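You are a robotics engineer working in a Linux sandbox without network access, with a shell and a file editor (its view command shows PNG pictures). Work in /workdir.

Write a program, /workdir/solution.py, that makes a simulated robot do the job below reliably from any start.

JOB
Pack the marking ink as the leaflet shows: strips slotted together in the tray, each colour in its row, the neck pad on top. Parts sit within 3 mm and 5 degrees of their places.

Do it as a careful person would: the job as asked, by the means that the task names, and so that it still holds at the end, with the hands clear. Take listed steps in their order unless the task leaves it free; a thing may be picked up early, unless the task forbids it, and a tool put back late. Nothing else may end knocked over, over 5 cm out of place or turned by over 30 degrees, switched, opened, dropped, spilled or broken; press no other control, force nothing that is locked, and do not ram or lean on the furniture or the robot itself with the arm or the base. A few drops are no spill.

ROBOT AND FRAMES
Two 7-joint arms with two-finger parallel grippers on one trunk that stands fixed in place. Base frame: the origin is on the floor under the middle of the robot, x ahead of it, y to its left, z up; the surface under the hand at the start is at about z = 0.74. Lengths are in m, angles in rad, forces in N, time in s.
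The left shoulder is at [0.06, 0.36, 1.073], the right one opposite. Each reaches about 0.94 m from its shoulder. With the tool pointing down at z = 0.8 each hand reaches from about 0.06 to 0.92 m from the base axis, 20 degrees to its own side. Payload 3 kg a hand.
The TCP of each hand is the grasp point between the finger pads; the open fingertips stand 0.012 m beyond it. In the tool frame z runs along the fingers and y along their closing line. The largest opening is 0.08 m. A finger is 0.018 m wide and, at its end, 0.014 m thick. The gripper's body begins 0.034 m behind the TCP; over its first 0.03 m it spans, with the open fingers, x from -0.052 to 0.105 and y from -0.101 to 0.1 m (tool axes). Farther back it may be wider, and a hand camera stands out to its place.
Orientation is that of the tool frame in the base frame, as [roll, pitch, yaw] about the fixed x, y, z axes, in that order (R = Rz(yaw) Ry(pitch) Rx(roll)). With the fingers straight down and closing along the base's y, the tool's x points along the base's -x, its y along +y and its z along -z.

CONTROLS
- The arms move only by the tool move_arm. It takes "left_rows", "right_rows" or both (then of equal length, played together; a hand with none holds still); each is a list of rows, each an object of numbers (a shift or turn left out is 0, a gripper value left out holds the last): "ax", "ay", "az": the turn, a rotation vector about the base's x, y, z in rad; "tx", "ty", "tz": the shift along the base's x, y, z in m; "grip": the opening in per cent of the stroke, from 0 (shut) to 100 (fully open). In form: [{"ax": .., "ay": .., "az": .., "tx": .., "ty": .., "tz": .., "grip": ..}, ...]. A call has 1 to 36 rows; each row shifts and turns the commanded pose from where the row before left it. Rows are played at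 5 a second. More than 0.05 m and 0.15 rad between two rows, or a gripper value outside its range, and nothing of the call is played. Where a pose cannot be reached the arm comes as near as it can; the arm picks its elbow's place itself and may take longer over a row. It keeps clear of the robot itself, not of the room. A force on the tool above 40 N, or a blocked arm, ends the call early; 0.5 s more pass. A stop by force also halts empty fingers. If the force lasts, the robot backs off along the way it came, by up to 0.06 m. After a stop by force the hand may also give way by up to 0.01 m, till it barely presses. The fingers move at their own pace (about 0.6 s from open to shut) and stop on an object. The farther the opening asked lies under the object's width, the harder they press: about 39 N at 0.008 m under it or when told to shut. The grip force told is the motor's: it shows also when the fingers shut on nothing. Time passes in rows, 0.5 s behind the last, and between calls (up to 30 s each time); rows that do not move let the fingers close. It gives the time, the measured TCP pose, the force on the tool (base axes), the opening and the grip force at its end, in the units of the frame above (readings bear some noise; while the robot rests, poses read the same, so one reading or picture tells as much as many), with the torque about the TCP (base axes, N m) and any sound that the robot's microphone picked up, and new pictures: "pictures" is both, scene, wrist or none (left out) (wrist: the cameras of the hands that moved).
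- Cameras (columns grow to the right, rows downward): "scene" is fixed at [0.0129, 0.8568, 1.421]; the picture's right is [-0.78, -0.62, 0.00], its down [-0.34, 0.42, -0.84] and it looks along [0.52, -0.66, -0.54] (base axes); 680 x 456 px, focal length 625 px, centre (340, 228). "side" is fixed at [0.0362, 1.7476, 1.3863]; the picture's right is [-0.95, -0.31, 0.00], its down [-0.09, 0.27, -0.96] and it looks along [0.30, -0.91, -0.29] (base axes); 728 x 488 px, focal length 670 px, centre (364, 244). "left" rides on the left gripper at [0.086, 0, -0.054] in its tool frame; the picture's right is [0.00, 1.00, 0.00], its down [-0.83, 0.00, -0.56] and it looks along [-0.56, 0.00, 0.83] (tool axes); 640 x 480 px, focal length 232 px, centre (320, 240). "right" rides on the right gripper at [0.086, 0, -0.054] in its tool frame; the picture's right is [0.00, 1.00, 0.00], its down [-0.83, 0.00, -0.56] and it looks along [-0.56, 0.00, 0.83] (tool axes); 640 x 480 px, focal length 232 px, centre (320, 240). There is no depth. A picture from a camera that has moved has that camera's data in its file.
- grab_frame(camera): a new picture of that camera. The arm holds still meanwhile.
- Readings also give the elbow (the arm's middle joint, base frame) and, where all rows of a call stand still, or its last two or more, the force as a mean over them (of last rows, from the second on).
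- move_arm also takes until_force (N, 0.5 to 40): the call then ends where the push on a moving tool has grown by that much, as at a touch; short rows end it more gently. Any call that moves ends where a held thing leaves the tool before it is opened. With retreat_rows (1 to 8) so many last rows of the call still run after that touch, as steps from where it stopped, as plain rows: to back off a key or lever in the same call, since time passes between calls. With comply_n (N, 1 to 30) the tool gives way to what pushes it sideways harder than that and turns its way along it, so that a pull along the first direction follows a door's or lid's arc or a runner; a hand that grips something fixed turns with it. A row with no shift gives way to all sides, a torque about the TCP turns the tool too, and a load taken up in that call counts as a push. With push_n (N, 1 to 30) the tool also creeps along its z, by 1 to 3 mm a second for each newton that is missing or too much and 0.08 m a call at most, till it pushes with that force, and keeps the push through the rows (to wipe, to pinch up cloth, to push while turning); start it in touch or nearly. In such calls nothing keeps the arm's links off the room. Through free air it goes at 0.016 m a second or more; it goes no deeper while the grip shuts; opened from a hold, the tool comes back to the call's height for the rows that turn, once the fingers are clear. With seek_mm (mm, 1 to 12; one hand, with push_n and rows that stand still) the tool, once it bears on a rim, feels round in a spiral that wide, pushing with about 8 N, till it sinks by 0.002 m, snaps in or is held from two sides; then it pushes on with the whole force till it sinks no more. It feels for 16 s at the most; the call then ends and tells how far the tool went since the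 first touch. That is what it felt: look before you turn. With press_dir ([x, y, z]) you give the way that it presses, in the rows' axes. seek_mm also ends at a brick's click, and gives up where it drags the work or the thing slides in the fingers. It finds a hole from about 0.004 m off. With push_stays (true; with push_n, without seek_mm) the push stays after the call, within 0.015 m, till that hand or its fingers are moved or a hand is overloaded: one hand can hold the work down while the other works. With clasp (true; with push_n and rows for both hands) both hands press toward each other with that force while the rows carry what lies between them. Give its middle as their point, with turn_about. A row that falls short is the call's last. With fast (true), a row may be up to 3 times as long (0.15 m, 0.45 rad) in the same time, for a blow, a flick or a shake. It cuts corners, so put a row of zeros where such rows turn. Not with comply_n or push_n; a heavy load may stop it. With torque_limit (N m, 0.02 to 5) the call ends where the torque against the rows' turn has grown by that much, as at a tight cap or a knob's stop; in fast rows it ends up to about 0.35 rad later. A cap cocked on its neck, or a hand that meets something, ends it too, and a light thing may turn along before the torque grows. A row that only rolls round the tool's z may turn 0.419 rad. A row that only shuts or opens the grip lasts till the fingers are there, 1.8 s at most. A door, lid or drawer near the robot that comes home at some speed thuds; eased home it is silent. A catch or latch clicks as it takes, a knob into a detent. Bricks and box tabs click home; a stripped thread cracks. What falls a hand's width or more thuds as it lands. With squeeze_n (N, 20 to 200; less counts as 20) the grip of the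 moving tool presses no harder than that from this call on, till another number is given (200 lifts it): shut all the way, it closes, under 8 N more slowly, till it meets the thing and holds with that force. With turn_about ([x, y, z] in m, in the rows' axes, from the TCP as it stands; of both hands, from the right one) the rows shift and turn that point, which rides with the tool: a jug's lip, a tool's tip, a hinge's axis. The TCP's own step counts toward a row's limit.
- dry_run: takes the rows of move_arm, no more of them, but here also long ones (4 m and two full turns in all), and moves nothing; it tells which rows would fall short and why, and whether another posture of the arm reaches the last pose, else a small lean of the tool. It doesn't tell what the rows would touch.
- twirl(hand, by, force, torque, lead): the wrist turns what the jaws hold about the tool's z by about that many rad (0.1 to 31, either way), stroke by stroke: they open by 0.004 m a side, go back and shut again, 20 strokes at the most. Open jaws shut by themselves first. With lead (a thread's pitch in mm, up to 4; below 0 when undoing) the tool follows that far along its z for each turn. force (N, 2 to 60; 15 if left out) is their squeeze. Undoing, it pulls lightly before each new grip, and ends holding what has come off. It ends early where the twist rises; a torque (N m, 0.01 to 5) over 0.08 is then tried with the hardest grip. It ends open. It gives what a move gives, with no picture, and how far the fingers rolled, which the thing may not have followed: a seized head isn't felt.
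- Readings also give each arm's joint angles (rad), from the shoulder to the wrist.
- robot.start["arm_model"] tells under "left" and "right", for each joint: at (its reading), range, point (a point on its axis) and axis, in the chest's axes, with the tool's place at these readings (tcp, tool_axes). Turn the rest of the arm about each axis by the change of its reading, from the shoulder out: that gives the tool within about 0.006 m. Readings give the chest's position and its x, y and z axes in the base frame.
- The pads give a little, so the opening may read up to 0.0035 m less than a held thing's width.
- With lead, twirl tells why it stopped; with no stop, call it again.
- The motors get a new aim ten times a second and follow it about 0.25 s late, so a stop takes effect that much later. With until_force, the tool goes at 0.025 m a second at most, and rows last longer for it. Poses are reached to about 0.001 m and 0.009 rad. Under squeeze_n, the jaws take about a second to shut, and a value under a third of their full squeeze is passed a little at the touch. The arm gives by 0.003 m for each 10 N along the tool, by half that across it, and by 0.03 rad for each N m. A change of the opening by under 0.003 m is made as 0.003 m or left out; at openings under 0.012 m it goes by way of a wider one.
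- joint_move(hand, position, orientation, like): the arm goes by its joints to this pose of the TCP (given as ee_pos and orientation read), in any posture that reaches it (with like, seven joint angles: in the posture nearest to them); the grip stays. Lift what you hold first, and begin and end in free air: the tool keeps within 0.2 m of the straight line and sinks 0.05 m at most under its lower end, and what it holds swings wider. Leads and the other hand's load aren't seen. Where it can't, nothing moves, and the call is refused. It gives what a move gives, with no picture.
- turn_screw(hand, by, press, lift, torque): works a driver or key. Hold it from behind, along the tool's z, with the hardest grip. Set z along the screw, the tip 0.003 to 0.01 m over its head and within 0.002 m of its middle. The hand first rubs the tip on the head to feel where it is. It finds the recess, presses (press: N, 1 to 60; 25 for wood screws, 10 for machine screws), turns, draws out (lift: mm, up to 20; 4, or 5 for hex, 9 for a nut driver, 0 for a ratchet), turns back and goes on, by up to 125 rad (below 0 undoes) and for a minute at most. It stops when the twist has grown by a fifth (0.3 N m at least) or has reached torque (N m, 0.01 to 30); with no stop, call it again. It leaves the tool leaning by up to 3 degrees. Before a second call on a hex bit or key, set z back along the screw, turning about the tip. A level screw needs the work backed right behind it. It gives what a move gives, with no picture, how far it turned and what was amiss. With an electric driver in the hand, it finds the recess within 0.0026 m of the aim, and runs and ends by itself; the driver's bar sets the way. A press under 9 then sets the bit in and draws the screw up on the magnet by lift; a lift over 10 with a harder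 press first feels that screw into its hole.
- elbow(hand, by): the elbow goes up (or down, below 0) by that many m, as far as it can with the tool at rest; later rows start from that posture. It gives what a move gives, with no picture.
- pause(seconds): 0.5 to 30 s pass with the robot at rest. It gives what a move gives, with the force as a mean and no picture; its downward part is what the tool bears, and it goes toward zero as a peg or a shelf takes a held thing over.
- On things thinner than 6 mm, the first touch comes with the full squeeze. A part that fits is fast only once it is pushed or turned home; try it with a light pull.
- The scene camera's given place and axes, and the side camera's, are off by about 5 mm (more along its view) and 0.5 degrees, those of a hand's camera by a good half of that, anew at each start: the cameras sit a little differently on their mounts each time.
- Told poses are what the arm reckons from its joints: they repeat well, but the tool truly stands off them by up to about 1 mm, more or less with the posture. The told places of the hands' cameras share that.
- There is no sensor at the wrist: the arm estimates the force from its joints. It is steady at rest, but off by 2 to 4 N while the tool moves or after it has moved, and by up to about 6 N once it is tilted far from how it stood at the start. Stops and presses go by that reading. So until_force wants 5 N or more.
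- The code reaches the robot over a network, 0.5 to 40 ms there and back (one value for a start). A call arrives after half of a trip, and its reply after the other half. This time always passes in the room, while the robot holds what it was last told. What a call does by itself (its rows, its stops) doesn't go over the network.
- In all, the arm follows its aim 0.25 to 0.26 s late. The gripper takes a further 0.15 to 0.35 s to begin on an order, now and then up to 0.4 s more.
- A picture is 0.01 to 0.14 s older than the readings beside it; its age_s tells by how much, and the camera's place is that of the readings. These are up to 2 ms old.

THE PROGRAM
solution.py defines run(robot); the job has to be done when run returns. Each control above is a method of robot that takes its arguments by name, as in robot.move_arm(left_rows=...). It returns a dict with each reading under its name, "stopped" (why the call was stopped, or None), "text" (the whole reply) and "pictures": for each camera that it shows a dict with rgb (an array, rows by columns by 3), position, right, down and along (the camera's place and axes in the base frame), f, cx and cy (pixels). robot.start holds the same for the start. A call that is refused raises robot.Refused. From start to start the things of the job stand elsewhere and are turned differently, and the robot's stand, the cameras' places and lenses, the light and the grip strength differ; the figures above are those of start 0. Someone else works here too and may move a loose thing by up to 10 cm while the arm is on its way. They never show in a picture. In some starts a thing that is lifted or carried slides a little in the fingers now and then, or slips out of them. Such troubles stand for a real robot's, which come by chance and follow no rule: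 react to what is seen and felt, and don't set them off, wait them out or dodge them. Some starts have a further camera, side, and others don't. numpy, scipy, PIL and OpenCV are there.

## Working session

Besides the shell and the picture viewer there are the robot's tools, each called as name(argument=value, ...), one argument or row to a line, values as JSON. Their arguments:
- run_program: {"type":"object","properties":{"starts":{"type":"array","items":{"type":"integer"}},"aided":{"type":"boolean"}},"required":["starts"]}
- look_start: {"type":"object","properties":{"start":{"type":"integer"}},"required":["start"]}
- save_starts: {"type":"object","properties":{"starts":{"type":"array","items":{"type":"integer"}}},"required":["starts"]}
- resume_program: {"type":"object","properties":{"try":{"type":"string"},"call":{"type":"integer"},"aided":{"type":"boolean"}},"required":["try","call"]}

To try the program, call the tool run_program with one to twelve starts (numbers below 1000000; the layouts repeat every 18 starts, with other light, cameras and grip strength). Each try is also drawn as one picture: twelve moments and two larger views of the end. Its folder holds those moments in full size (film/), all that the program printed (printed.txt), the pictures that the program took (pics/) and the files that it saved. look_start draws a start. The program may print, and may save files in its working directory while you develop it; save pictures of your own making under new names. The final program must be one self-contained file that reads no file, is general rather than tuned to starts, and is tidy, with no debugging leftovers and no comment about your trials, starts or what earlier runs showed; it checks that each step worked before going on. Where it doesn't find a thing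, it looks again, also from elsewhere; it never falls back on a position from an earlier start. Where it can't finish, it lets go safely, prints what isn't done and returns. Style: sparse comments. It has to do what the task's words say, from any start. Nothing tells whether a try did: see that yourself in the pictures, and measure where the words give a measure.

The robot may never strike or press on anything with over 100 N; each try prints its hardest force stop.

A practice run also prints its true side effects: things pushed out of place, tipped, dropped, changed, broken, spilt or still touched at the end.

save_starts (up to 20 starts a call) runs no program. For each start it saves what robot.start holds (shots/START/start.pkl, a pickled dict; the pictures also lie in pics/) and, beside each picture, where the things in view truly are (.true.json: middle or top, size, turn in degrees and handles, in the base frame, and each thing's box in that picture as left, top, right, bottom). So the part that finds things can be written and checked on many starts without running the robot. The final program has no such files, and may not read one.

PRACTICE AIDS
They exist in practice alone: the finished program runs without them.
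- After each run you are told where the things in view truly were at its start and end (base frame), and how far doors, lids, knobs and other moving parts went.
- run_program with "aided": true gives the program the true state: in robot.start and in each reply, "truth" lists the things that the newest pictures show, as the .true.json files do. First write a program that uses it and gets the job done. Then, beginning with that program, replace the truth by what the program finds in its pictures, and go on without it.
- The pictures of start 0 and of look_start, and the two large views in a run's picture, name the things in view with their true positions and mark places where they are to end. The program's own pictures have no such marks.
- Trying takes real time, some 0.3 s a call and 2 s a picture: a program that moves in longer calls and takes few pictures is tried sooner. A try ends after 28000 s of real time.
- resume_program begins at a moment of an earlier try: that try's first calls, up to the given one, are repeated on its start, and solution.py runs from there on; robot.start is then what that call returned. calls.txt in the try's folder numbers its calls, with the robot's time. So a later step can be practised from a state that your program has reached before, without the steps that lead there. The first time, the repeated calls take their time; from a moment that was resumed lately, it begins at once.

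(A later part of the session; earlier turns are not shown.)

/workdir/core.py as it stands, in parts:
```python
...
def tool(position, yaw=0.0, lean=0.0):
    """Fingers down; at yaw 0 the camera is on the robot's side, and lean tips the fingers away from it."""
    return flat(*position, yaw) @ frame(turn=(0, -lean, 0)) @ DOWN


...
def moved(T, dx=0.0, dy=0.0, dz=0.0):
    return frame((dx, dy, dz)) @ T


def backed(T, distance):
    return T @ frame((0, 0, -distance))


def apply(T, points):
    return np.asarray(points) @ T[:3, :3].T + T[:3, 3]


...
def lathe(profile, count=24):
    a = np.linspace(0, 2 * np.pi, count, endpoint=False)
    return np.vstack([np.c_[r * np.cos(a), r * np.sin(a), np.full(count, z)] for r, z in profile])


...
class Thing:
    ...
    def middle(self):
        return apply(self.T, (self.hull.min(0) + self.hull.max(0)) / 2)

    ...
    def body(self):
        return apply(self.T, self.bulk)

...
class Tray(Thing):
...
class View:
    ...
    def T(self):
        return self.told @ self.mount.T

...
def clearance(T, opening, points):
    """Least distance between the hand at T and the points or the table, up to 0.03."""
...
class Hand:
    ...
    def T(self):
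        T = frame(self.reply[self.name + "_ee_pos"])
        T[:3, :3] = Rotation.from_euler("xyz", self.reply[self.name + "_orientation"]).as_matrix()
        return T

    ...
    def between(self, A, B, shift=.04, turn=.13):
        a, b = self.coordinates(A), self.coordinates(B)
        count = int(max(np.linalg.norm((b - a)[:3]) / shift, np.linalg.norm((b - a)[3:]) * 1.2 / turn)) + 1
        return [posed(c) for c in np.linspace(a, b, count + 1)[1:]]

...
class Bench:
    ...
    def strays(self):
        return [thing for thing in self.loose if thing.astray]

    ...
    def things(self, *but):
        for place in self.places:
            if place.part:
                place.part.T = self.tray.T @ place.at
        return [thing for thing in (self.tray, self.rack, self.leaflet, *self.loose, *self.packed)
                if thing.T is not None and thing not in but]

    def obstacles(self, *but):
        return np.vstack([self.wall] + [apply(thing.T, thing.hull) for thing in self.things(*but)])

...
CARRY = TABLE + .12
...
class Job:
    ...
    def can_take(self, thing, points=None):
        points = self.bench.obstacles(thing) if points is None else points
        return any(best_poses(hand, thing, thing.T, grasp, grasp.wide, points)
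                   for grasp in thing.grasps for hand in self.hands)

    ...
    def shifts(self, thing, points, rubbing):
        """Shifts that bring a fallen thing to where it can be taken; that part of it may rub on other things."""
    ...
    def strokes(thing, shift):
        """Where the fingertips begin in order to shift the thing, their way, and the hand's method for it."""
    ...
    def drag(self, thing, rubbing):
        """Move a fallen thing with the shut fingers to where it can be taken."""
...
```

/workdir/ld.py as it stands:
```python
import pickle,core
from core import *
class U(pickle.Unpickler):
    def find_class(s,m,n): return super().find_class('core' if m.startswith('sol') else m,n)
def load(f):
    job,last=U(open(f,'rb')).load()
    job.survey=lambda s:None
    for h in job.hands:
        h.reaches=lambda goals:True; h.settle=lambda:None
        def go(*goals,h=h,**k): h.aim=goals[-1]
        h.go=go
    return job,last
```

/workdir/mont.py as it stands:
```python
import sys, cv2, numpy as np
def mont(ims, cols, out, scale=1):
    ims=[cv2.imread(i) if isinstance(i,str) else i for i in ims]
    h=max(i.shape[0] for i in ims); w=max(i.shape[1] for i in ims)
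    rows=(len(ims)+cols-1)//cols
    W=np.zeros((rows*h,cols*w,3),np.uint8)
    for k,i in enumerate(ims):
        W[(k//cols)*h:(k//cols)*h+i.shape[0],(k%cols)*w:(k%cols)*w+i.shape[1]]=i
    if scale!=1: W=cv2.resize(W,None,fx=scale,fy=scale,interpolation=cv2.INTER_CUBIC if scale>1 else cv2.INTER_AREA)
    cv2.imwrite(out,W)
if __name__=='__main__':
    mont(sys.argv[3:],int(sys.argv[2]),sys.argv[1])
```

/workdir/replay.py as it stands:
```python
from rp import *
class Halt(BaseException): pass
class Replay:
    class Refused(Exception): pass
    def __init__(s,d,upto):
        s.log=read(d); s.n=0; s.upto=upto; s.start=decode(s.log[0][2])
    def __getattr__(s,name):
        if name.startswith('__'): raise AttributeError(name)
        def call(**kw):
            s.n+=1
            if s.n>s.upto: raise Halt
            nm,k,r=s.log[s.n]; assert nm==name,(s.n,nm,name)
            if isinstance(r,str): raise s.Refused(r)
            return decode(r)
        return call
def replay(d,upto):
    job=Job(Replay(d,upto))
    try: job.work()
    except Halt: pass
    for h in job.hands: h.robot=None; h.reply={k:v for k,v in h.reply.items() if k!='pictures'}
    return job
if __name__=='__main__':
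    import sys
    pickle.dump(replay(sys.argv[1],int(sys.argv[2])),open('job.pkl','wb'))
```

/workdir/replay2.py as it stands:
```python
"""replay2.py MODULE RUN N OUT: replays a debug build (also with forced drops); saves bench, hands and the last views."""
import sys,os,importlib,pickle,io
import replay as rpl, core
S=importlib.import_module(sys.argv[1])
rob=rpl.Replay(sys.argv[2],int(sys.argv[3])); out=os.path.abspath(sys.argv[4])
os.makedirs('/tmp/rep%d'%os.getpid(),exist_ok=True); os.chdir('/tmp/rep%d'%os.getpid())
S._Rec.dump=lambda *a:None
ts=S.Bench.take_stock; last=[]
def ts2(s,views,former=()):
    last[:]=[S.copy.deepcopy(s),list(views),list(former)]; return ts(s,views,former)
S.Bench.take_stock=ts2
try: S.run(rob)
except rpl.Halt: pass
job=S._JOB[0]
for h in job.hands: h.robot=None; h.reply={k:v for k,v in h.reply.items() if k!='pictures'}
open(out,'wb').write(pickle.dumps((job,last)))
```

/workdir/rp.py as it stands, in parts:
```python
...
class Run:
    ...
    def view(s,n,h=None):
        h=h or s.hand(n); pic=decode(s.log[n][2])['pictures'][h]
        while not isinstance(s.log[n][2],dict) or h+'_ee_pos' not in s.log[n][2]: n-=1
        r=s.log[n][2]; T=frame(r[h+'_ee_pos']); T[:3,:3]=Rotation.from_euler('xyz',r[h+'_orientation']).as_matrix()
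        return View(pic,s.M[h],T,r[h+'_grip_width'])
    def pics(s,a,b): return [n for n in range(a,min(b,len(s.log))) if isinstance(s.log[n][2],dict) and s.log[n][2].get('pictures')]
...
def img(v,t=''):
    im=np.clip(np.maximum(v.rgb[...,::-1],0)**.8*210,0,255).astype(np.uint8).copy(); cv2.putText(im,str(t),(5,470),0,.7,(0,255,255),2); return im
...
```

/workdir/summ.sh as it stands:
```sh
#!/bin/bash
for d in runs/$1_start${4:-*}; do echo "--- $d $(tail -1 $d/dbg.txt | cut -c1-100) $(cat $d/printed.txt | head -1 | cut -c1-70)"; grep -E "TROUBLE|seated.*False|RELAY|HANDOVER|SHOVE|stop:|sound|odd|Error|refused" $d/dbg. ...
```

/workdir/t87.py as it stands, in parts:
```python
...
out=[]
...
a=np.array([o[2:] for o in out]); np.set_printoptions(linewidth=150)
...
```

run_program(
  starts=[418,423,424,425,426,427,428,429,430,431],
  aided=true,
)

```text
start 418: the program ran to its end; ended at 871 s after 452 calls; force stops 0; side effects: none; picture: runs/048_start418/film.png
truly, at the start (base frame, m): bottle tray middle [0.557, -0.044, 0.775], turned -84.0 degrees; long strip middle [0.451, 0.238, 0.785], turned -63.0 degrees; long strip middle [0.487, 0.256, 0.785], turned -63.0 degrees; short strip middle [0.344, 0.184, 0.785], turned -63.0 degrees; short strip middle [0.379, 0.202, 0.785], turned -63.0 degrees; short strip middle [0.415, 0.22, 0.785], turned -63.0 degrees; black marking ink bottle middle [0.688, -0.032, 0.788], turned -136.0 degrees; black marking ink bottle middle [0.516, -0.275, 0.788], turned 121.0 degrees; black marking ink bottle middle [0.62, -0.207, 0.788], turned -74.0 degrees; blue marking ink bottle middle [0.68, -0.117, 0.788], turned -78.0 degrees; blue marking ink bottle middle [0.512, -0.349, 0.788], turned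 -15.0 degrees; blue marking ink bottle middle [0.549, -0.205, 0.788], turned 22.0 degrees; red marking ink bottle middle [0.63, -0.449, 0.788], turned -136.0 degrees; red marking ink bottle middle [0.44, -0.301, 0.788], turned -5.0 degrees; red marking ink bottle middle [0.447, -0.417, 0.788], turned 86.0 degrees; green marking ink bottle middle [0.691, -0.2, 0.788], turned -10.0 degrees
truly, at the end (base frame, m): bottle tray middle [0.557, -0.044, 0.775], turned -84.0 degrees; long strip middle [0.534, -0.048, 0.777], turned -84.0 degrees; long strip middle [0.581, -0.042, 0.777], turned -84.0 degrees; short strip middle [0.562, -0.091, 0.777], turned 6.0 degrees; short strip middle [0.553, 0.002, 0.777], turned 8.0 degrees; short strip middle [0.558, -0.045, 0.777], turned 8.0 degrees; black marking ink bottle middle [0.598, 0.031, 0.792], turned -137.0 degrees; black marking ink bottle middle [0.503, 0.021, 0.792], turned 162.0 degrees; black marking ink bottle middle [0.55, 0.024, 0.792], turned -114.0 degrees; blue marking ink bottle middle [0.508, -0.025, 0.792], turned 69.0 degrees; blue marking ink bottle middle [0.602, -0.016, 0.792], turned 16.0 degrees; blue marking ink bottle middle [0.557, -0.021, 0.792], turned 36.0 degrees; red marking ink bottle middle [0.607, -0.063, 0.792], turned -78.0 degrees; red marking ink bottle middle [0.56, -0.069, 0.792], turned 38.0 degrees; red marking ink bottle middle [0.515, -0.074, 0.792], turned 144.0 degrees; green marking ink bottle middle [0.518, -0.12, 0.792], turned 26.0 degrees

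start 423: the program ran to its end; ended at 687 s after 361 calls; force stops 0; side effects: none; picture: runs/048_start423/film.png
truly, at the start (base frame, m): bottle tray middle [0.541, 0.07, 0.775], turned -9.0 degrees; long strip middle [0.528, 0.344, 0.785], turned -67.0 degrees; long strip middle [0.565, 0.359, 0.785], turned -67.0 degrees; short strip middle [0.418, 0.297, 0.785], turned -67.0 degrees; short strip middle [0.455, 0.313, 0.785], turned -67.0 degrees; short strip middle [0.491, 0.328, 0.785], turned -67.0 degrees; black marking ink bottle middle [0.48, -0.226, 0.788], turned -102.0 degrees; black marking ink bottle middle [0.588, -0.361, 0.788], turned 133.0 degrees; black marking ink bottle middle [0.564, -0.103, 0.788], turned 105.0 degrees; blue marking ink bottle middle [0.685, -0.26, 0.788], turned -171.0 degrees; blue marking ink bottle middle [0.263, -0.085, 0.788], turned 174.0 degrees; blue marking ink bottle middle [0.298, -0.22, 0.788], turned -37.0 degrees; red marking ink bottle middle [0.397, -0.245, 0.788], turned -108.0 degrees; red marking ink bottle middle [0.665, -0.123, 0.788], turned 106.0 degrees; red marking ink bottle middle [0.487, -0.377, 0.788], turned -146.0 degrees; green marking ink bottle middle [0.426, -0.135, 0.788], turned 167.0 degrees
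truly, at the end (base frame, m): bottle tray middle [0.542, 0.072, 0.775], turned -8.0 degrees; long strip middle [0.545, 0.095, 0.777], turned -8.0 degrees; long strip middle [0.539, 0.049, 0.777], turned -8.0 degrees; short strip middle [0.496, 0.079, 0.777], turned -98.0 degrees; short strip middle [0.542, 0.072, 0.777], turned -98.0 degrees; short strip middle [0.588, 0.065, 0.777], turned -98.0 degrees; black marking ink bottle middle [0.467, 0.035, 0.792], turned -88.0 degrees; black marking ink bottle middle [0.473, 0.082, 0.792], turned 178.0 degrees; black marking ink bottle middle [0.48, 0.129, 0.792], turned 119.0 degrees; blue marking ink bottle middle [0.513, 0.029, 0.792], turned -142.0 degrees; blue marking ink bottle middle [0.517, 0.075, 0.792], turned 158.0 degrees; blue marking ink bottle middle [0.526, 0.121, 0.792], turned -23.0 degrees; red marking ink bottle middle [0.572, 0.116, 0.792], turned -23.0 degrees; red marking ink bottle middle [0.559, 0.022, 0.792], turned 120.0 degrees; red marking ink bottle middle [0.567, 0.068, 0.792], turned -109.0 degrees; green marking ink bottle middle [0.619, 0.108, 0.792], turned 35.0 degrees

start 424: the program ran to its end; ended at 1349 s after 514 calls; force stops 0; side effects: ip red1 on the floor; picture: runs/048_start424/film.png
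truly, at the start (base frame, m): bottle tray middle [0.78, 0.053, 0.775], turned 118.0 degrees; long strip middle [0.713, 0.327, 0.785], turned -116.0 degrees; long strip middle [0.749, 0.31, 0.785], turned -116.0 degrees; short strip middle [0.605, 0.379, 0.785], turned -116.0 degrees; short strip middle [0.641, 0.362, 0.785], turned -116.0 degrees; short strip middle [0.677, 0.344, 0.785], turned -116.0 degrees; black marking ink bottle middle [0.873, -0.283, 0.788], turned 135.0 degrees; black marking ink bottle middle [0.823, -0.414, 0.788], turned -171.0 degrees; black marking ink bottle middle [0.756, -0.144, 0.788], turned -7.0 degrees; blue marking ink bottle middle [0.803, -0.341, 0.788], turned -81.0 degrees; blue marking ink bottle middle [0.52, -0.194, 0.788], turned 118.0 degrees; blue marking ink bottle middle [0.504, -0.286, 0.788], turned 87.0 degrees; red marking ink bottle middle [0.689, -0.415, 0.788], turned -11.0 degrees; red marking ink bottle middle [0.485, -0.054, 0.788], turned 134.0 degrees; red marking ink bottle middle [0.739, -0.248, 0.788], turned 148.0 degrees; green marking ink bottle middle [0.845, -0.12, 0.788], turned 151.0 degrees
truly, at the end (base frame, m): bottle tray middle [0.782, 0.053, 0.775], turned 117.0 degrees; long strip middle [0.761, 0.042, 0.777], turned 117.0 degrees; long strip middle [0.803, 0.064, 0.777], turned 117.0 degrees; short strip middle [0.76, 0.095, 0.777], turned -152.0 degrees; short strip middle [0.782, 0.053, 0.777], turned -153.0 degrees; short strip middle [0.803, 0.011, 0.777], turned 28.0 degrees; black marking ink bottle middle [0.791, 0.136, 0.792], turned -145.0 degrees; black marking ink bottle middle [0.708, 0.093, 0.792], turned -121.0 degrees; black marking ink bottle middle [0.748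, 0.116, 0.792], turned 20.0 degrees; blue marking ink bottle middle [0.813, 0.096, 0.792], turned -23.0 degrees; blue marking ink bottle middle [0.729, 0.052, 0.792], turned 145.0 degrees; blue marking ink bottle middle [0.771, 0.073, 0.792], turned 121.0 degrees; red marking ink bottle middle [0.689, -0.415, 0.788], turned -11.0 degrees; red marking ink bottle middle [0.19, -0.379, 0.02], turned -40.0 degrees; red marking ink bottle middle [0.5, -0.115, 0.788], turned 171.0 degrees; green marking ink bottle middle [0.501, -0.22, 0.788], turned -14.0 degrees
Stopped, since not all parts can be found. Not packed: 3 x red bottle, 3 x green bottle, 1 x neck pad

start 425: the program ran to its end; ended at 571 s after 316 calls; force stops 0; side effects: none; picture: runs/048_start425/film.png
truly, at the start (base frame, m): bottle tray middle [0.634, 0.131, 0.775], turned -2.0 degrees; long strip middle [0.53, 0.443, 0.785], turned -89.0 degrees; long strip middle [0.57, 0.444, 0.785], turned -89.0 degrees; short strip middle [0.41, 0.441, 0.785], turned -89.0 degrees; short strip middle [0.45, 0.442, 0.785], turned -89.0 degrees; short strip middle [0.49, 0.443, 0.785], turned -89.0 degrees; black marking ink bottle middle [0.659, -0.027, 0.788], turned 146.0 degrees; black marking ink bottle middle [0.778, -0.21, 0.788], turned -112.0 degrees; black marking ink bottle middle [0.751, -0.06, 0.788], turned 68.0 degrees; blue marking ink bottle middle [0.443, -0.309, 0.788], turned -139.0 degrees; blue marking ink bottle middle [0.366, -0.171, 0.788], turned 86.0 degrees; blue marking ink bottle middle [0.507, -0.206, 0.788], turned 5.0 degrees; red marking ink bottle middle [0.638, -0.239, 0.788], turned -67.0 degrees; red marking ink bottle middle [0.446, -0.154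, 0.788], turned -90.0 degrees; red marking ink bottle middle [0.683, -0.163, 0.788], turned 96.0 degrees; green marking ink bottle middle [0.374, -0.287, 0.788], turned 11.0 degrees
truly, at the end (base frame, m): bottle tray middle [0.635, 0.13, 0.775], turned -2.0 degrees; long strip middle [0.634, 0.106, 0.777], turned -2.0 degrees; long strip middle [0.635, 0.153, 0.777], turned -2.0 degrees; short strip middle [0.682, 0.128, 0.777], turned -92.0 degrees; short strip middle [0.634, 0.13, 0.777], turned -92.0 degrees; short strip middle [0.588, 0.131, 0.777], turned -92.0 degrees; black marking ink bottle middle [0.564, 0.132, 0.792], turned 152.0 degrees; black marking ink bottle middle [0.563, 0.086, 0.792], turned -83.0 degrees; black marking ink bottle middle [0.567, 0.179, 0.792], turned 89.0 degrees; blue marking ink bottle middle [0.611, 0.131, 0.792], turned -103.0 degrees; blue marking ink bottle middle [0.613, 0.177, 0.792], turned 88.0 degrees; blue marking ink bottle middle [0.611, 0.084, 0.792], turned 11.0 degrees; red marking ink bottle middle [0.659, 0.129, 0.792], turned -38.0 degrees; red marking ink bottle middle [0.66, 0.177, 0.792], turned -55.0 degrees; red marking ink bottle middle [0.658, 0.082, 0.792], turned 117.0 degrees; green marking ink bottle middle [0.706, 0.128, 0.792], turned 31.0 degrees

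start 426: the program ran to its end; ended at 1042 s after 534 calls; force stops 0; side effects: none; picture: runs/048_start426/film.png
truly, at the start (base frame, m): bottle tray middle [0.645, 0.154, 0.775], turned -124.0 degrees; long strip middle [0.629, 0.393, 0.785], turned -125.0 degrees; long strip middle [0.662, 0.37, 0.785], turned -125.0 degrees; short strip middle [0.531, 0.462, 0.785], turned -125.0 degrees; short strip middle [0.564, 0.439, 0.785], turned -125.0 degrees; short strip middle [0.597, 0.416, 0.785], turned -125.0 degrees; black marking ink bottle middle [0.807, 0.001, 0.788], turned 62.0 degrees; black marking ink bottle middle [0.592, -0.185, 0.788], turned -71.0 degrees; black marking ink bottle middle [0.52, -0.29, 0.788], turned 57.0 degrees; blue marking ink bottle middle [0.765, -0.122, 0.788], turned -18.0 degrees; blue marking ink bottle middle [0.516, -0.074, 0.788], turned -124.0 degrees; blue marking ink bottle middle [0.41, -0.254, 0.788], turned -44.0 degrees; red marking ink bottle middle [0.686, -0.016, 0.788], turned -130.0 degrees; red marking ink bottle middle [0.433, -0.092, 0.788], turned -170.0 degrees; red marking ink bottle middle [0.36, -0.092, 0.788], turned -154.0 degrees; green marking ink bottle middle [0.366, 0.004, 0.788], turned 132.0 degrees
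truly, at the end (base frame, m): bottle tray middle [0.648, 0.153, 0.775], turned -124.0 degrees; long strip middle [0.628, 0.166, 0.777], turned -124.0 degrees; long strip middle [0.667, 0.14, 0.777], turned 56.0 degrees; short strip middle [0.621, 0.114, 0.777], turned 146.0 degrees; short strip middle [0.647, 0.153, 0.777], turned 146.0 degrees; short strip middle [0.674, 0.192, 0.777], turned 146.0 degrees; black marking ink bottle middle [0.688, 0.212, 0.792], turned -130.0 degrees; black marking ink bottle middle [0.649, 0.238, 0.792], turned -38.0 degrees; black marking ink bottle middle [0.727, 0.186, 0.792], turned 97.0 degrees; blue marking ink bottle middle [0.661, 0.173, 0.792], turned 40.0 degrees; blue marking ink bottle middle [0.7, 0.147, 0.792], turned -86.0 degrees; blue marking ink bottle middle [0.622, 0.199, 0.792], turned 26.0 degrees; red marking ink bottle middle [0.674, 0.106, 0.792], turned -82.0 degrees; red marking ink bottle middle [0.596, 0.16, 0.792], turned -107.0 degrees; red marking ink bottle middle [0.635, 0.134, 0.792], turned -84.0 degrees; green marking ink bottle middle [0.569, 0.121, 0.792], turned -147.0 degrees

start 427: the program ran to its end; ended at 794 s after 374 calls; force stops 0; side effects: none; picture: runs/048_start427/film.png
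truly, at the start (base frame, m): bottle tray middle [0.673, 0.014, 0.775], turned -96.0 degrees; long strip middle [0.706, 0.28, 0.785], turned -83.0 degrees; long strip middle [0.746, 0.285, 0.785], turned -83.0 degrees; short strip middle [0.587, 0.266, 0.785], turned -83.0 degrees; short strip middle [0.627, 0.271, 0.785], turned -83.0 degrees; short strip middle [0.666, 0.276, 0.785], turned -83.0 degrees; black marking ink bottle middle [0.637, -0.251, 0.788], turned -164.0 degrees; black marking ink bottle middle [0.808, -0.309, 0.788], turned -82.0 degrees; black marking ink bottle middle [0.54, -0.32, 0.788], turned -140.0 degrees; blue marking ink bottle middle [0.703, -0.336, 0.788], turned 57.0 degrees; blue marking ink bottle middle [0.544, -0.432, 0.788], turned 100.0 degrees; blue marking ink bottle middle [0.374, -0.335, 0.788], turned 121.0 degrees; red marking ink bottle middle [0.468, -0.319, 0.788], turned 15.0 degrees; red marking ink bottle middle [0.803, -0.048, 0.788], turned -41.0 degrees; red marking ink bottle middle [0.517, -0.158, 0.788], turned 23.0 degrees; green marking ink bottle middle [0.433, -0.221, 0.788], turned -43.0 degrees
truly, at the end (base frame, m): bottle tray middle [0.673, 0.012, 0.775], turned -96.0 degrees; long strip middle [0.65, 0.014, 0.777], turned -96.0 degrees; long strip middle [0.697, 0.009, 0.777], turned -96.0 degrees; short strip middle [0.678, 0.058, 0.777], turned -6.0 degrees; short strip middle [0.674, 0.011, 0.777], turned -6.0 degrees; short strip middle [0.668, -0.035, 0.777], turned -6.0 degrees; black marking ink bottle middle [0.679, 0.083, 0.792], turned -132.0 degrees; black marking ink bottle middle [0.728, 0.078, 0.792], turned -58.0 degrees; black marking ink bottle middle [0.633, 0.088,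 0.792], turned -105.0 degrees; blue marking ink bottle middle [0.628, 0.04, 0.792], turned 96.0 degrees; blue marking ink bottle middle [0.723, 0.031, 0.792], turned 155.0 degrees; blue marking ink bottle middle [0.676, 0.036, 0.792], turned 152.0 degrees; red marking ink bottle middle [0.672, -0.012, 0.792], turned 46.0 degrees; red marking ink bottle middle [0.794, -0.025, 0.76], turned -103.0 degrees; red marking ink bottle middle [0.624, -0.008, 0.792], turned 17.0 degrees; green marking ink bottle middle [0.433, -0.221, 0.788], turned -43.0 degrees
Stopped, since no hand can take the red bottle. Not packed: 1 x red bottle, 3 x green bottle, 1 x neck pad

start 428: the program ran to its end; ended at 952 s after 477 calls; force stops 0; side effects: none; picture: runs/048_start428/film.png
truly, at the start (base frame, m): bottle tray middle [0.647, 0.095, 0.775], turned 83.0 degrees; long strip middle [0.663, 0.366, 0.785], turned -87.0 degrees; long strip middle [0.703, 0.369, 0.785], turned -87.0 degrees; short strip middle [0.543, 0.359, 0.785], turned -87.0 degrees; short strip middle [0.583, 0.362, 0.785], turned -87.0 degrees; short strip middle [0.623, 0.364, 0.785], turned -87.0 degrees; black marking ink bottle middle [0.555, -0.176, 0.788], turned -156.0 degrees; black marking ink bottle middle [0.45, -0.229, 0.788], turned -115.0 degrees; black marking ink bottle middle [0.778, -0.259, 0.788], turned 143.0 degrees; blue marking ink bottle middle [0.643, -0.171, 0.788], turned 143.0 degrees; blue marking ink bottle middle [0.349, -0.174, 0.788], turned 137.0 degrees; blue marking ink bottle middle [0.459, -0.148, 0.788], turned -112.0 degrees; red marking ink bottle middle [0.688, -0.259, 0.788], turned 69.0 degrees; red marking ink bottle middle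 [0.793, -0.064, 0.788], turned 26.0 degrees; red marking ink bottle middle [0.519, -0.313, 0.788], turned 58.0 degrees; green marking ink bottle middle [0.633, -0.05, 0.788], turned -169.0 degrees
truly, at the end (base frame, m): bottle tray middle [0.647, 0.093, 0.775], turned 82.0 degrees; long strip middle [0.623, 0.097, 0.777], turned -98.0 degrees; long strip middle [0.67, 0.089, 0.777], turned -98.0 degrees; short strip middle [0.653, 0.139, 0.777], turned -10.0 degrees; short strip middle [0.647, 0.092, 0.777], turned -10.0 degrees; short strip middle [0.641, 0.046, 0.777], turned 171.0 degrees; black marking ink bottle middle [0.704, 0.156, 0.792], turned -125.0 degrees; black marking ink bottle middle [0.657, 0.163, 0.792], turned -51.0 degrees; black marking ink bottle middle [0.611, 0.17, 0.792], turned 173.0 degrees; blue marking ink bottle middle [0.651, 0.116, 0.792], turned 165.0 degrees; blue marking ink bottle middle [0.697, 0.109, 0.792], turned 112.0 degrees; blue marking ink bottle middle [0.604, 0.123, 0.792], turned -97.0 degrees; red marking ink bottle middle [0.598, 0.077, 0.792], turned 99.0 degrees; red marking ink bottle middle [0.69, 0.063, 0.792], turned 41.0 degrees; red marking ink bottle middle [0.644, 0.07, 0.792], turned 88.0 degrees; green marking ink bottle middle [0.684, 0.017, 0.792], turned -38.0 degrees

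start 429: the program ran to its end; ended at 980 s after 493 calls; force stops 0; side effects: none; picture: runs/048_start429/film.png
truly, at the start (base frame, m): bottle tray middle [0.677, 0.136, 0.775], turned -178.0 degrees; long strip middle [0.656, 0.351, 0.785], turned -90.0 degrees; long strip middle [0.696, 0.351, 0.785], turned -90.0 degrees; short strip middle [0.536, 0.352, 0.785], turned -90.0 degrees; short strip middle [0.576, 0.351, 0.785], turned -90.0 degrees; short strip middle [0.616, 0.351, 0.785], turned -90.0 degrees; black marking ink bottle middle [0.824, -0.131, 0.788], turned 9.0 degrees; black marking ink bottle middle [0.66, -0.163, 0.788], turned -24.0 degrees; black marking ink bottle middle [0.719, -0.235, 0.788], turned -169.0 degrees; blue marking ink bottle middle [0.636, -0.071, 0.788], turned 86.0 degrees; blue marking ink bottle middle [0.821, -0.207, 0.788], turned -5.0 degrees; blue marking ink bottle middle [0.597, -0.382, 0.788], turned -20.0 degrees; red marking ink bottle middle [0.685, -0.36, 0.788], turned -62.0 degrees; red marking ink bottle middle [0.622, 0.0, 0.788], turned -103.0 degrees; red marking ink bottle middle [0.531, -0.247, 0.788], turned -144.0 degrees; green marking ink bottle middle [0.446, -0.107, 0.788], turned -14.0 degrees
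truly, at the end (base frame, m): bottle tray middle [0.681, 0.136, 0.775], turned -178.0 degrees; long strip middle [0.68, 0.159, 0.777], turned 2.0 degrees; long strip middle [0.681, 0.112, 0.777], turned 2.0 degrees; short strip middle [0.634, 0.134, 0.777], turned -88.0 degrees; short strip middle [0.68, 0.136, 0.777], turned -88.0 degrees; short strip middle [0.727, 0.138, 0.777], turned -88.0 degrees; black marking ink bottle middle [0.754, 0.092, 0.792], turned 26.0 degrees; black marking ink bottle middle [0.749, 0.184, 0.792], turned 1.0 degrees; black marking ink bottle middle [0.752, 0.138, 0.792], turned 72.0 degrees; blue marking ink bottle middle [0.702, 0.185, 0.792], turned 35.0 degrees; blue marking ink bottle middle [0.704, 0.137, 0.792], turned 28.0 degrees; blue marking ink bottle middle [0.706, 0.09, 0.792], turned 13.0 degrees; red marking ink bottle middle [0.655, 0.182, 0.792], turned 85.0 degrees; red marking ink bottle middle [0.657, 0.135, 0.792], turned -78.0 degrees; red marking ink bottle middle [0.659, 0.088, 0.792], turned -113.0 degrees; green marking ink bottle middle [0.607, 0.18, 0.792], turned 45.0 degrees

start 430: the program ran to its end; ended at 807 s after 424 calls; force stops 0; side effects: none; picture: runs/048_start430/film.png
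truly, at the start (base frame, m): bottle tray middle [0.648, -0.021, 0.775], turned -91.0 degrees; long strip middle [0.711, 0.324, 0.785], turned -69.0 degrees; long strip middle [0.749, 0.339, 0.785], turned -69.0 degrees; short strip middle [0.6, 0.28, 0.785], turned -69.0 degrees; short strip middle [0.637, 0.295, 0.785], turned -69.0 degrees; short strip middle [0.674, 0.309, 0.785], turned -69.0 degrees; black marking ink bottle middle [0.873, -0.199, 0.788], turned 76.0 degrees; black marking ink bottle middle [0.554, -0.271, 0.788], turned 98.0 degrees; black marking ink bottle middle [0.756, -0.419, 0.788], turned 171.0 degrees; blue marking ink bottle middle [0.643, -0.345, 0.788], turned -60.0 degrees; blue marking ink bottle middle [0.568, -0.338, 0.788], turned 49.0 degrees; blue marking ink bottle middle [0.505, -0.176, 0.788], turned -135.0 degrees; red marking ink bottle middle [0.801, -0.215, 0.788], turned 172.0 degrees; red marking ink bottle middle [0.733, -0.224, 0.788], turned -145.0 degrees; red marking ink bottle middle [0.465, -0.379, 0.788], turned 38.0 degrees; green marking ink bottle middle [0.438, -0.313, 0.788], turned 89.0 degrees
truly, at the end (base frame, m): bottle tray middle [0.652, -0.021, 0.775], turned -91.0 degrees; long strip middle [0.628, -0.02, 0.777], turned -91.0 degrees; long strip middle [0.675, -0.021, 0.777], turned -91.0 degrees; short strip middle [0.653, 0.026, 0.777], turned -1.0 degrees; short strip middle [0.652, -0.02, 0.777], turned -1.0 degrees; short strip middle [0.651, -0.067, 0.777], turned -1.0 degrees; black marking ink bottle middle [0.654, 0.051, 0.792], turned 56.0 degrees; black marking ink bottle middle [0.7, 0.048, 0.792], turned 174.0 degrees; black marking ink bottle middle [0.607, 0.05, 0.792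], turned -145.0 degrees; blue marking ink bottle middle [0.654, 0.001, 0.792], turned -16.0 degrees; blue marking ink bottle middle [0.699, 0.0, 0.792], turned 162.0 degrees; blue marking ink bottle middle [0.605, 0.003, 0.792], turned -128.0 degrees; red marking ink bottle middle [0.652, -0.045, 0.792], turned -152.0 degrees; red marking ink bottle middle [0.698, -0.045, 0.792], turned -17.0 degrees; red marking ink bottle middle [0.605, -0.044, 0.792], turned 82.0 degrees; green marking ink bottle middle [0.603, -0.091, 0.792], turned 125.0 degrees

start 431: the program ran to its end; ended at 1065 s after 524 calls; force stops 0; side effects: none; picture: runs/048_start431/film.png
truly, at the start (base frame, m): bottle tray middle [0.66, 0.214, 0.775], turned -91.0 degrees; long strip middle [0.601, 0.436, 0.785], turned -100.0 degrees; long strip middle [0.641, 0.429, 0.785], turned -100.0 degrees; short strip middle [0.483, 0.456, 0.785], turned -100.0 degrees; short strip middle [0.522, 0.45, 0.785], turned -100.0 degrees; short strip middle [0.562, 0.443, 0.785], turned -100.0 degrees; black marking ink bottle middle [0.705, -0.111, 0.788], turned 89.0 degrees; black marking ink bottle middle [0.404, -0.297, 0.788], turned 150.0 degrees; black marking ink bottle middle [0.791, -0.009, 0.788], turned 154.0 degrees; blue marking ink bottle middle [0.634, -0.189, 0.788], turned -92.0 degrees; blue marking ink bottle middle [0.75, 0.061, 0.788], turned -58.0 degrees; blue marking ink bottle middle [0.372, -0.044, 0.788], turned 69.0 degrees; red marking ink bottle middle [0.768, -0.154, 0.788], turned -76.0 degrees; red marking ink bottle middle [0.671, 0.021, 0.788], turned -108.0 degrees; red marking ink bottle middle [0.465, -0.185, 0.788], turned -64.0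 degrees; green marking ink bottle middle [0.383, -0.21, 0.788], turned 67.0 degrees
truly, at the end (base frame, m): bottle tray middle [0.662, 0.213, 0.775], turned -90.0 degrees; long strip middle [0.639, 0.213, 0.777], turned 90.0 degrees; long strip middle [0.686, 0.213, 0.777], turned 90.0 degrees; short strip middle [0.663, 0.26, 0.777], turned 179.0 degrees; short strip middle [0.663, 0.213, 0.777], turned 179.0 degrees; short strip middle [0.662, 0.166, 0.777], turned 179.0 degrees; black marking ink bottle middle [0.664, 0.284, 0.792], turned 126.0 degrees; black marking ink bottle middle [0.615, 0.285, 0.792], turned -148.0 degrees; black marking ink bottle middle [0.711, 0.283, 0.792], turned 69.0 degrees; blue marking ink bottle middle [0.71, 0.235, 0.792], turned -92.0 degrees; blue marking ink bottle middle [0.663, 0.237, 0.792], turned -81.0 degrees; blue marking ink bottle middle [0.616, 0.237, 0.792], turned 76.0 degrees; red marking ink bottle middle [0.663, 0.188, 0.792], turned -46.0 degrees; red marking ink bottle middle [0.708, 0.189, 0.792], turned -118.0 degrees; red marking ink bottle middle [0.615, 0.19, 0.792], turned -57.0 degrees; green marking ink bottle middle [0.709, 0.142, 0.792], turned 41.0 degrees
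```

```bash
cd /workdir && ./summ.sh 048 150 80 424 | tail -22; ./summ.sh 048 150 80 427 | tail -14; grep -h -c "FORCED DROP" runs/048_*/dbg.txt | tr '\n' ' '
```

```text
--- runs/048_start424 END 514 1349.3 Stopped, since not all parts can be found. Not packed: 3 x red bottle,
FORCED DROP 96 black bottle 4 8
120 232s [] seen bla0.724,0.011!z0.858,t0,h0
FORCED DROP 138 black bottle 0 5
144 291s [] seen 
FORCED DROP 162 black bottle 0 4
168 343s [] seen 
FORCED DROP 215 blue bottle 6 21
240 492s [blue  [0.733 -0.136 0.76] -132.0 90] seen blu0.733,-0.136!z0.760,t90,h139
252 533s RELAY 0.5000,-0.2200,0.7400,15.0
252 533s make_room RELAY room for blu0.733,-0.136!z0.760,t90,h139
264 554s RELAY 0.5000,-0.1150,0.7400,30.0
264 554s make_room RELAY room for blu0.733,-0.136!z0.760,t90,h139
286 598s HO right s0.77 c0.06 h337 cost 0.0 true [0.6 0.6 -0.4] tilt 45
293 609s RELAY 0.6650,-0.0850,0.7400,-37.5
FORCED DROP 310 red bottle 2 5
!! 380 893.4 survey not all parts can be found
!! 446 1125.9 survey not all parts can be found
!! 513 1345.9 survey not all parts can be found
FORCED DROP 95 black bottle 0 12
124 218s [] seen 
FORCED DROP 141 black bottle 2 5
147 266s [] seen 
FORCED DROP 177 blue bottle 2 5
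206 382s [blue  [0.56 -0.497 0.76] 13.0 90] seen blu0.560,-0.498!z0.760,t90,h-77
243 470s RELAY 0.4250,-0.1150,0.7400,-22.5
FORCED DROP 288 red bottle 4 9
313 600s [red m [0.794 -0.025 0.76] -103.0 90] seen red0.793,-0.026!z0.761,t90,h-13
!! 313 599.8 make_room no hand can take the red bottle
334 664s [red m [0.794 -0.025 0.76] -103.0 90] seen red0.793,-0.027!z0.762,t91,h-13
!! 334 664.4 make_room no hand can take the red bottle
372 757s [red m [0.794 -0.025 0.76] -103.0 90] seen red0.793,-0.027!z0.762,t90,h-13
!! 372 757.4 make_room no hand can take the red bottle
5 2 5 2 5 4 5 5 6 5 
```

```bash
cd /workdir && python replay2.py sol048 048_start427 314 /tmp/s427.pkl >/dev/null; python t97.py /tmp/s427.pkl| sed 's/np.float64//g'; python - <<'E'
from rp import *
R=Run('048_start427')
ns=R.pics(296,313)[:3]
R2=Run('048_start424')
for n in range(308,313):
    name,kw,r=R2.log[n]
    if name=='move_arm': print(n,np.round(r['right_ee_pos'],3),r['right_grip_width'],[ (t['centre'],t['tilt']) for t in r.get('truth') or [] if 'red' in t['name']])
mont([img(R.view(n),n) for n in ns],3,'v/a.png')
E
```

```text
[('tray', array([0.672, 0.011]), -96), ('strip rack', array([0.664, 0.275]), -84), ('neck pad', array([0.462, 0.049]), 84), ('leaflet', array([ 0.849, -0.029]), 0)] [ 0.793 -0.026  0.761]
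[(-10, 1.5, 'stand', 3.1), (-61, inf, 'pack', 0.2), (-61, inf, 'pack', 0), (-63, inf, 'pack', 2), (-81, inf, 'pack', 1.2), (-94, inf, 'pack', 1.6), (-95, inf, 'pack', 0.3), (-137, inf, 'pack', 0.6)]
0 []
0.4 [(-0.04, -0.16), (-0.04, -0.19), (-0.05, -0.21), (-0.06, -0.24), (-0.06, -0.27)]
   [-0.04 -0.16] [768, 159, 0, 0] -0.0025
   [-0.04 -0.19] [768, 130, 0, 0] -0.0025
   [-0.05 -0.21] [768, 126, 0, 0] -0.0025
   [-0.06 -0.24] [768, 119, 0, 0] -0.0025
308 [ 0.33 -0.5   1.12] 0.0616 [([0.689, -0.415, 0.788], 0), ([0.485, -0.054, 0.788], 0), ([0.5, -0.115, 0.788], 0)]
309 [ 0.33 -0.5   1.12] 0.0616 [([0.689, -0.415, 0.788], 0), ([0.485, -0.054, 0.788], 0), ([0.5, -0.115, 0.788], 0)]
310 [ 0.33 -0.5   1.12] 0.0616 [([0.689, -0.415, 0.788], 0), ([0.486, -0.053, 0.788], 1), ([0.5, -0.115, 0.788], 0)]
311 [ 0.33 -0.5   1.12] 0.0616 [([0.689, -0.415, 0.788], 0), ([0.356, -0.165, 0.129], 39), ([0.5, -0.115, 0.788], 0)]
312 [ 0.33 -0.5   1.12] 0.0616 [([0.689, -0.415, 0.788], 0), ([0.19, -0.379, 0.02], 90), ([0.5, -0.115, 0.788], 0)]
```

View /workdir/v/a.png

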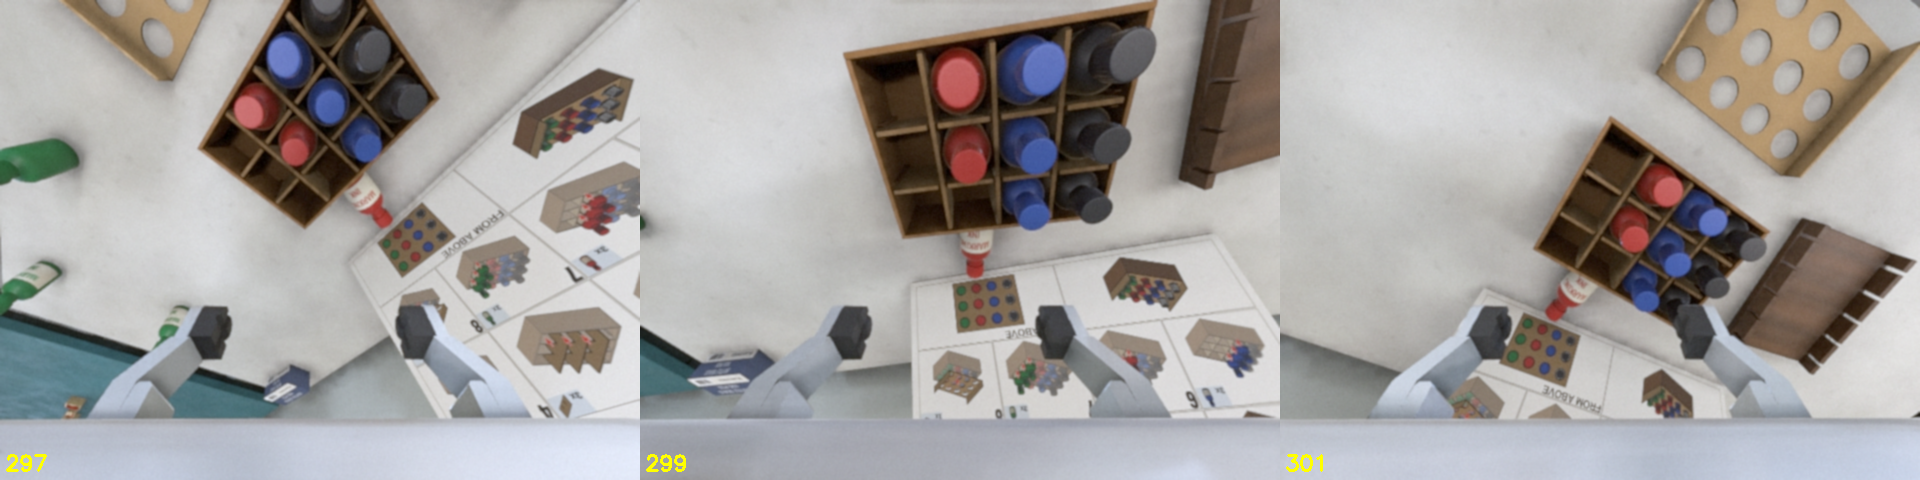

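```bash
cd /workdir && ls /tmp/*.pkl | tr '\n' ' '; ls -d runs/*start26[18]; for r in runs/*start26[18]; do echo $r; grep -h "no hand can take" $r/dbg.txt | head -1; done; ls sol0*.py | tr '\n' ' '
```

```text
/tmp/s418.pkl /tmp/s419a.pkl /tmp/s419b.pkl /tmp/s419c.pkl /tmp/s419d.pkl /tmp/s427.pkl runs/028_start261
runs/038_start261
runs/039_start261
runs/039_start268
runs/040_start261
runs/041_start261
runs/028_start261
runs/038_start261
!! TROUBLE 62 111.0 make_room no hand can take the long strip
runs/039_start261
runs/039_start268
!! TROUBLE 71 127.3 make_room no hand can take the long strip
runs/040_start261
!! TROUBLE 76 154.7 make_room no hand can take the long strip
runs/041_start261
!! TROUBLE 106 215.7 make_room no hand can take the long strip
sol038.py sol039.py sol040.py sol041.py sol043.py sol044.py sol045.py sol046.py sol047.py sol048.py 
```

```bash
cd /workdir && (python replay2.py sol038 038_start261 62 /tmp/w1.pkl; python replay2.py sol039 039_start268 71 /tmp/w2.pkl) >/dev/null 2>&1 & cd /workdir; (python replay2.py sol040 040_start261 76 /tmp/w3.pkl; python replay2.py sol041 041_start261 106 /tmp/w4.pkl) >/dev/null 2>&1; wait; ls /tmp/w*.pkl
cat > t113.py <<'E'
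from ld import *
import sys,cv2
from mont import mont
ims=[]
for f in sys.argv[1:]:
    job,_=load(f); B=job.bench
    if not hasattr(B,'wall'): B.wall=np.zeros((0,3))
    thing=B.strays[0]; T0=B.tray.T
    im=np.full((400,400,3),255,np.uint8)
    for t in B.things():
        for p in t.body if t is not B.leaflet else apply(t.T,t.hull):
            cv2.circle(im,(int(200-(p[1]-thing.middle[1])*700),int(200-(p[0]-thing.middle[0])*700)),1,(0,0,255) if t is thing else (90,90,90),-1)
    ims.append(im)
    rest=cKDTree(B.obstacles(B.tray,thing,*B.packed)[:,:2]); me=cKDTree(thing.body[:,:2]); out=[]
    for k,s in enumerate(lathe([(.038,0)],8)):
        B.tray.T=moved(T0,*s); h=apply(B.tray.T,Tray.hull)[:,:2]
        free=rest.query(h)[0].min(); gap=me.query(h)[0].min()
        if gap<.012: continue
        ok='take' if job.can_take(thing) else ''
        if not ok:
            for h_ in job.hands: h_.push=h_.wipe=None
            Hand.push=Hand.wipe=lambda *a:None
            ok='drag0' if job.drag(thing,0) else 'drag.4' if job.drag(thing,.4) else '-'
        out.append((45*k,round(free*1000),round(gap*1000),ok))
    print(f,thing.name,thing.middle.round(3),out)
mont(ims,len(ims),'v/a.png')
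E
python t113.py /tmp/s427.pkl /tmp/w?.pkl
```

```text
/tmp/w1.pkl
/tmp/w2.pkl
/tmp/w3.pkl
/tmp/w4.pkl
/tmp/s427.pkl red bottle [ 0.793 -0.026  0.761] [(135, 37, 30, '-'), (180, 29, 39, '-'), (225, 43, 25, '-')]
/tmp/w1.pkl long strip [0.517 0.183 0.742] [(225, 19, 30, '-'), (270, 31, 38, '-'), (315, 6, 24, '-')]
/tmp/w2.pkl long strip [0.722 0.223 0.79 ] [(0, 45, 52, '-'), (45, 43, 26, '-'), (90, 16, 15, '-'), (135, 1, 32, '-'), (180, 4, 61, '-'), (225, 0, 82, '-'), (270, 18, 91, 'drag.4'), (315, 44, 79, '-')]
/tmp/w3.pkl long strip [0.527 0.181 0.742] [(225, 45, 32, '-'), (270, 31, 39, '-'), (315, 6, 24, '-')]
/tmp/w4.pkl long strip [0.511 0.186 0.742] [(225, 45, 29, '-'), (270, 32, 38, '-'), (315, 6, 25, '-')]
```

View /workdir/v/a.png

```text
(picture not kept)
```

```bash
cd /workdir && cat > t114.py <<'E'
from ld import *
import sys
job,_=load(sys.argv[1]); B=job.bench; thing=B.strays[0]; points=B.obstacles(thing)
shift=next(job.shifts(thing,points,.4)); axis=thing.T[:3,2]
for k,(tip0,way,method) in enumerate(job.strokes(thing,shift)):
  for off in (0,.015):
    tip=np.array(tip0)+off*axis; best=[]
    for lean in (0,-.2,.2,-.4,.4,.6,.8,1):
      for hand,yaw in itertools.product(job.hands,np.radians(np.arange(0,360,15))):
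        start=backed(tool(tip,yaw,lean),.012+.009*abs(lean)); end=moved(start,*way)
        path=[moved(start,dz=CARRY-tip[2]),start,end,moved(end,dz=CARRY-tip[2]-way[2])]
        st=max(map(hand.strain,path))
        if st<2.2:
            ps=[start]+hand.between(start,end,.015)
            best.append((round(1000*float(min(clearance(p,0,points) for p in ps)),1),hand.name,lean,round(np.degrees(yaw)),round(float(st),1)))
    print(k,method.__name__,off,sorted(best)[-2:])
E
python t114.py /tmp/s427.pkl
```

```text
0 push 0 [(-21.6, 'right', -0.2, 195, 1.2), (-17.5, 'right', 0.4, 90, 1.3)]
0 push 0.015 [(-24.0, 'right', 0.4, 60, 0.6), (-23.7, 'right', 0.4, 75, 1.1)]
1 push 0 [(-13.3, 'right', -0.2, 165, 1.5), (-13.2, 'right', -0.2, 180, 1.2)]
1 push 0.015 [(-15.5, 'right', 0.4, 75, 1.0), (-13.2, 'right', -0.2, 195, 1.7)]
2 push 0 [(-13.5, 'right', 0.2, 75, 1.5), (-12.1, 'right', -0.2, 165, 1.5)]
2 push 0.015 [(-14.9, 'right', 0.4, 75, 1.0), (-14.8, 'right', -0.2, 195, 1.7)]
3 wipe 0 [(-6.7, 'right', 0.2, 105, 1.4), (-2.5, 'right', -0.4, 285, 2.1)]
3 wipe 0.015 [(-2.9, 'right', -0.2, 150, 1.3), (3.2, 'right', -0.2, 165, 1.0)]
```

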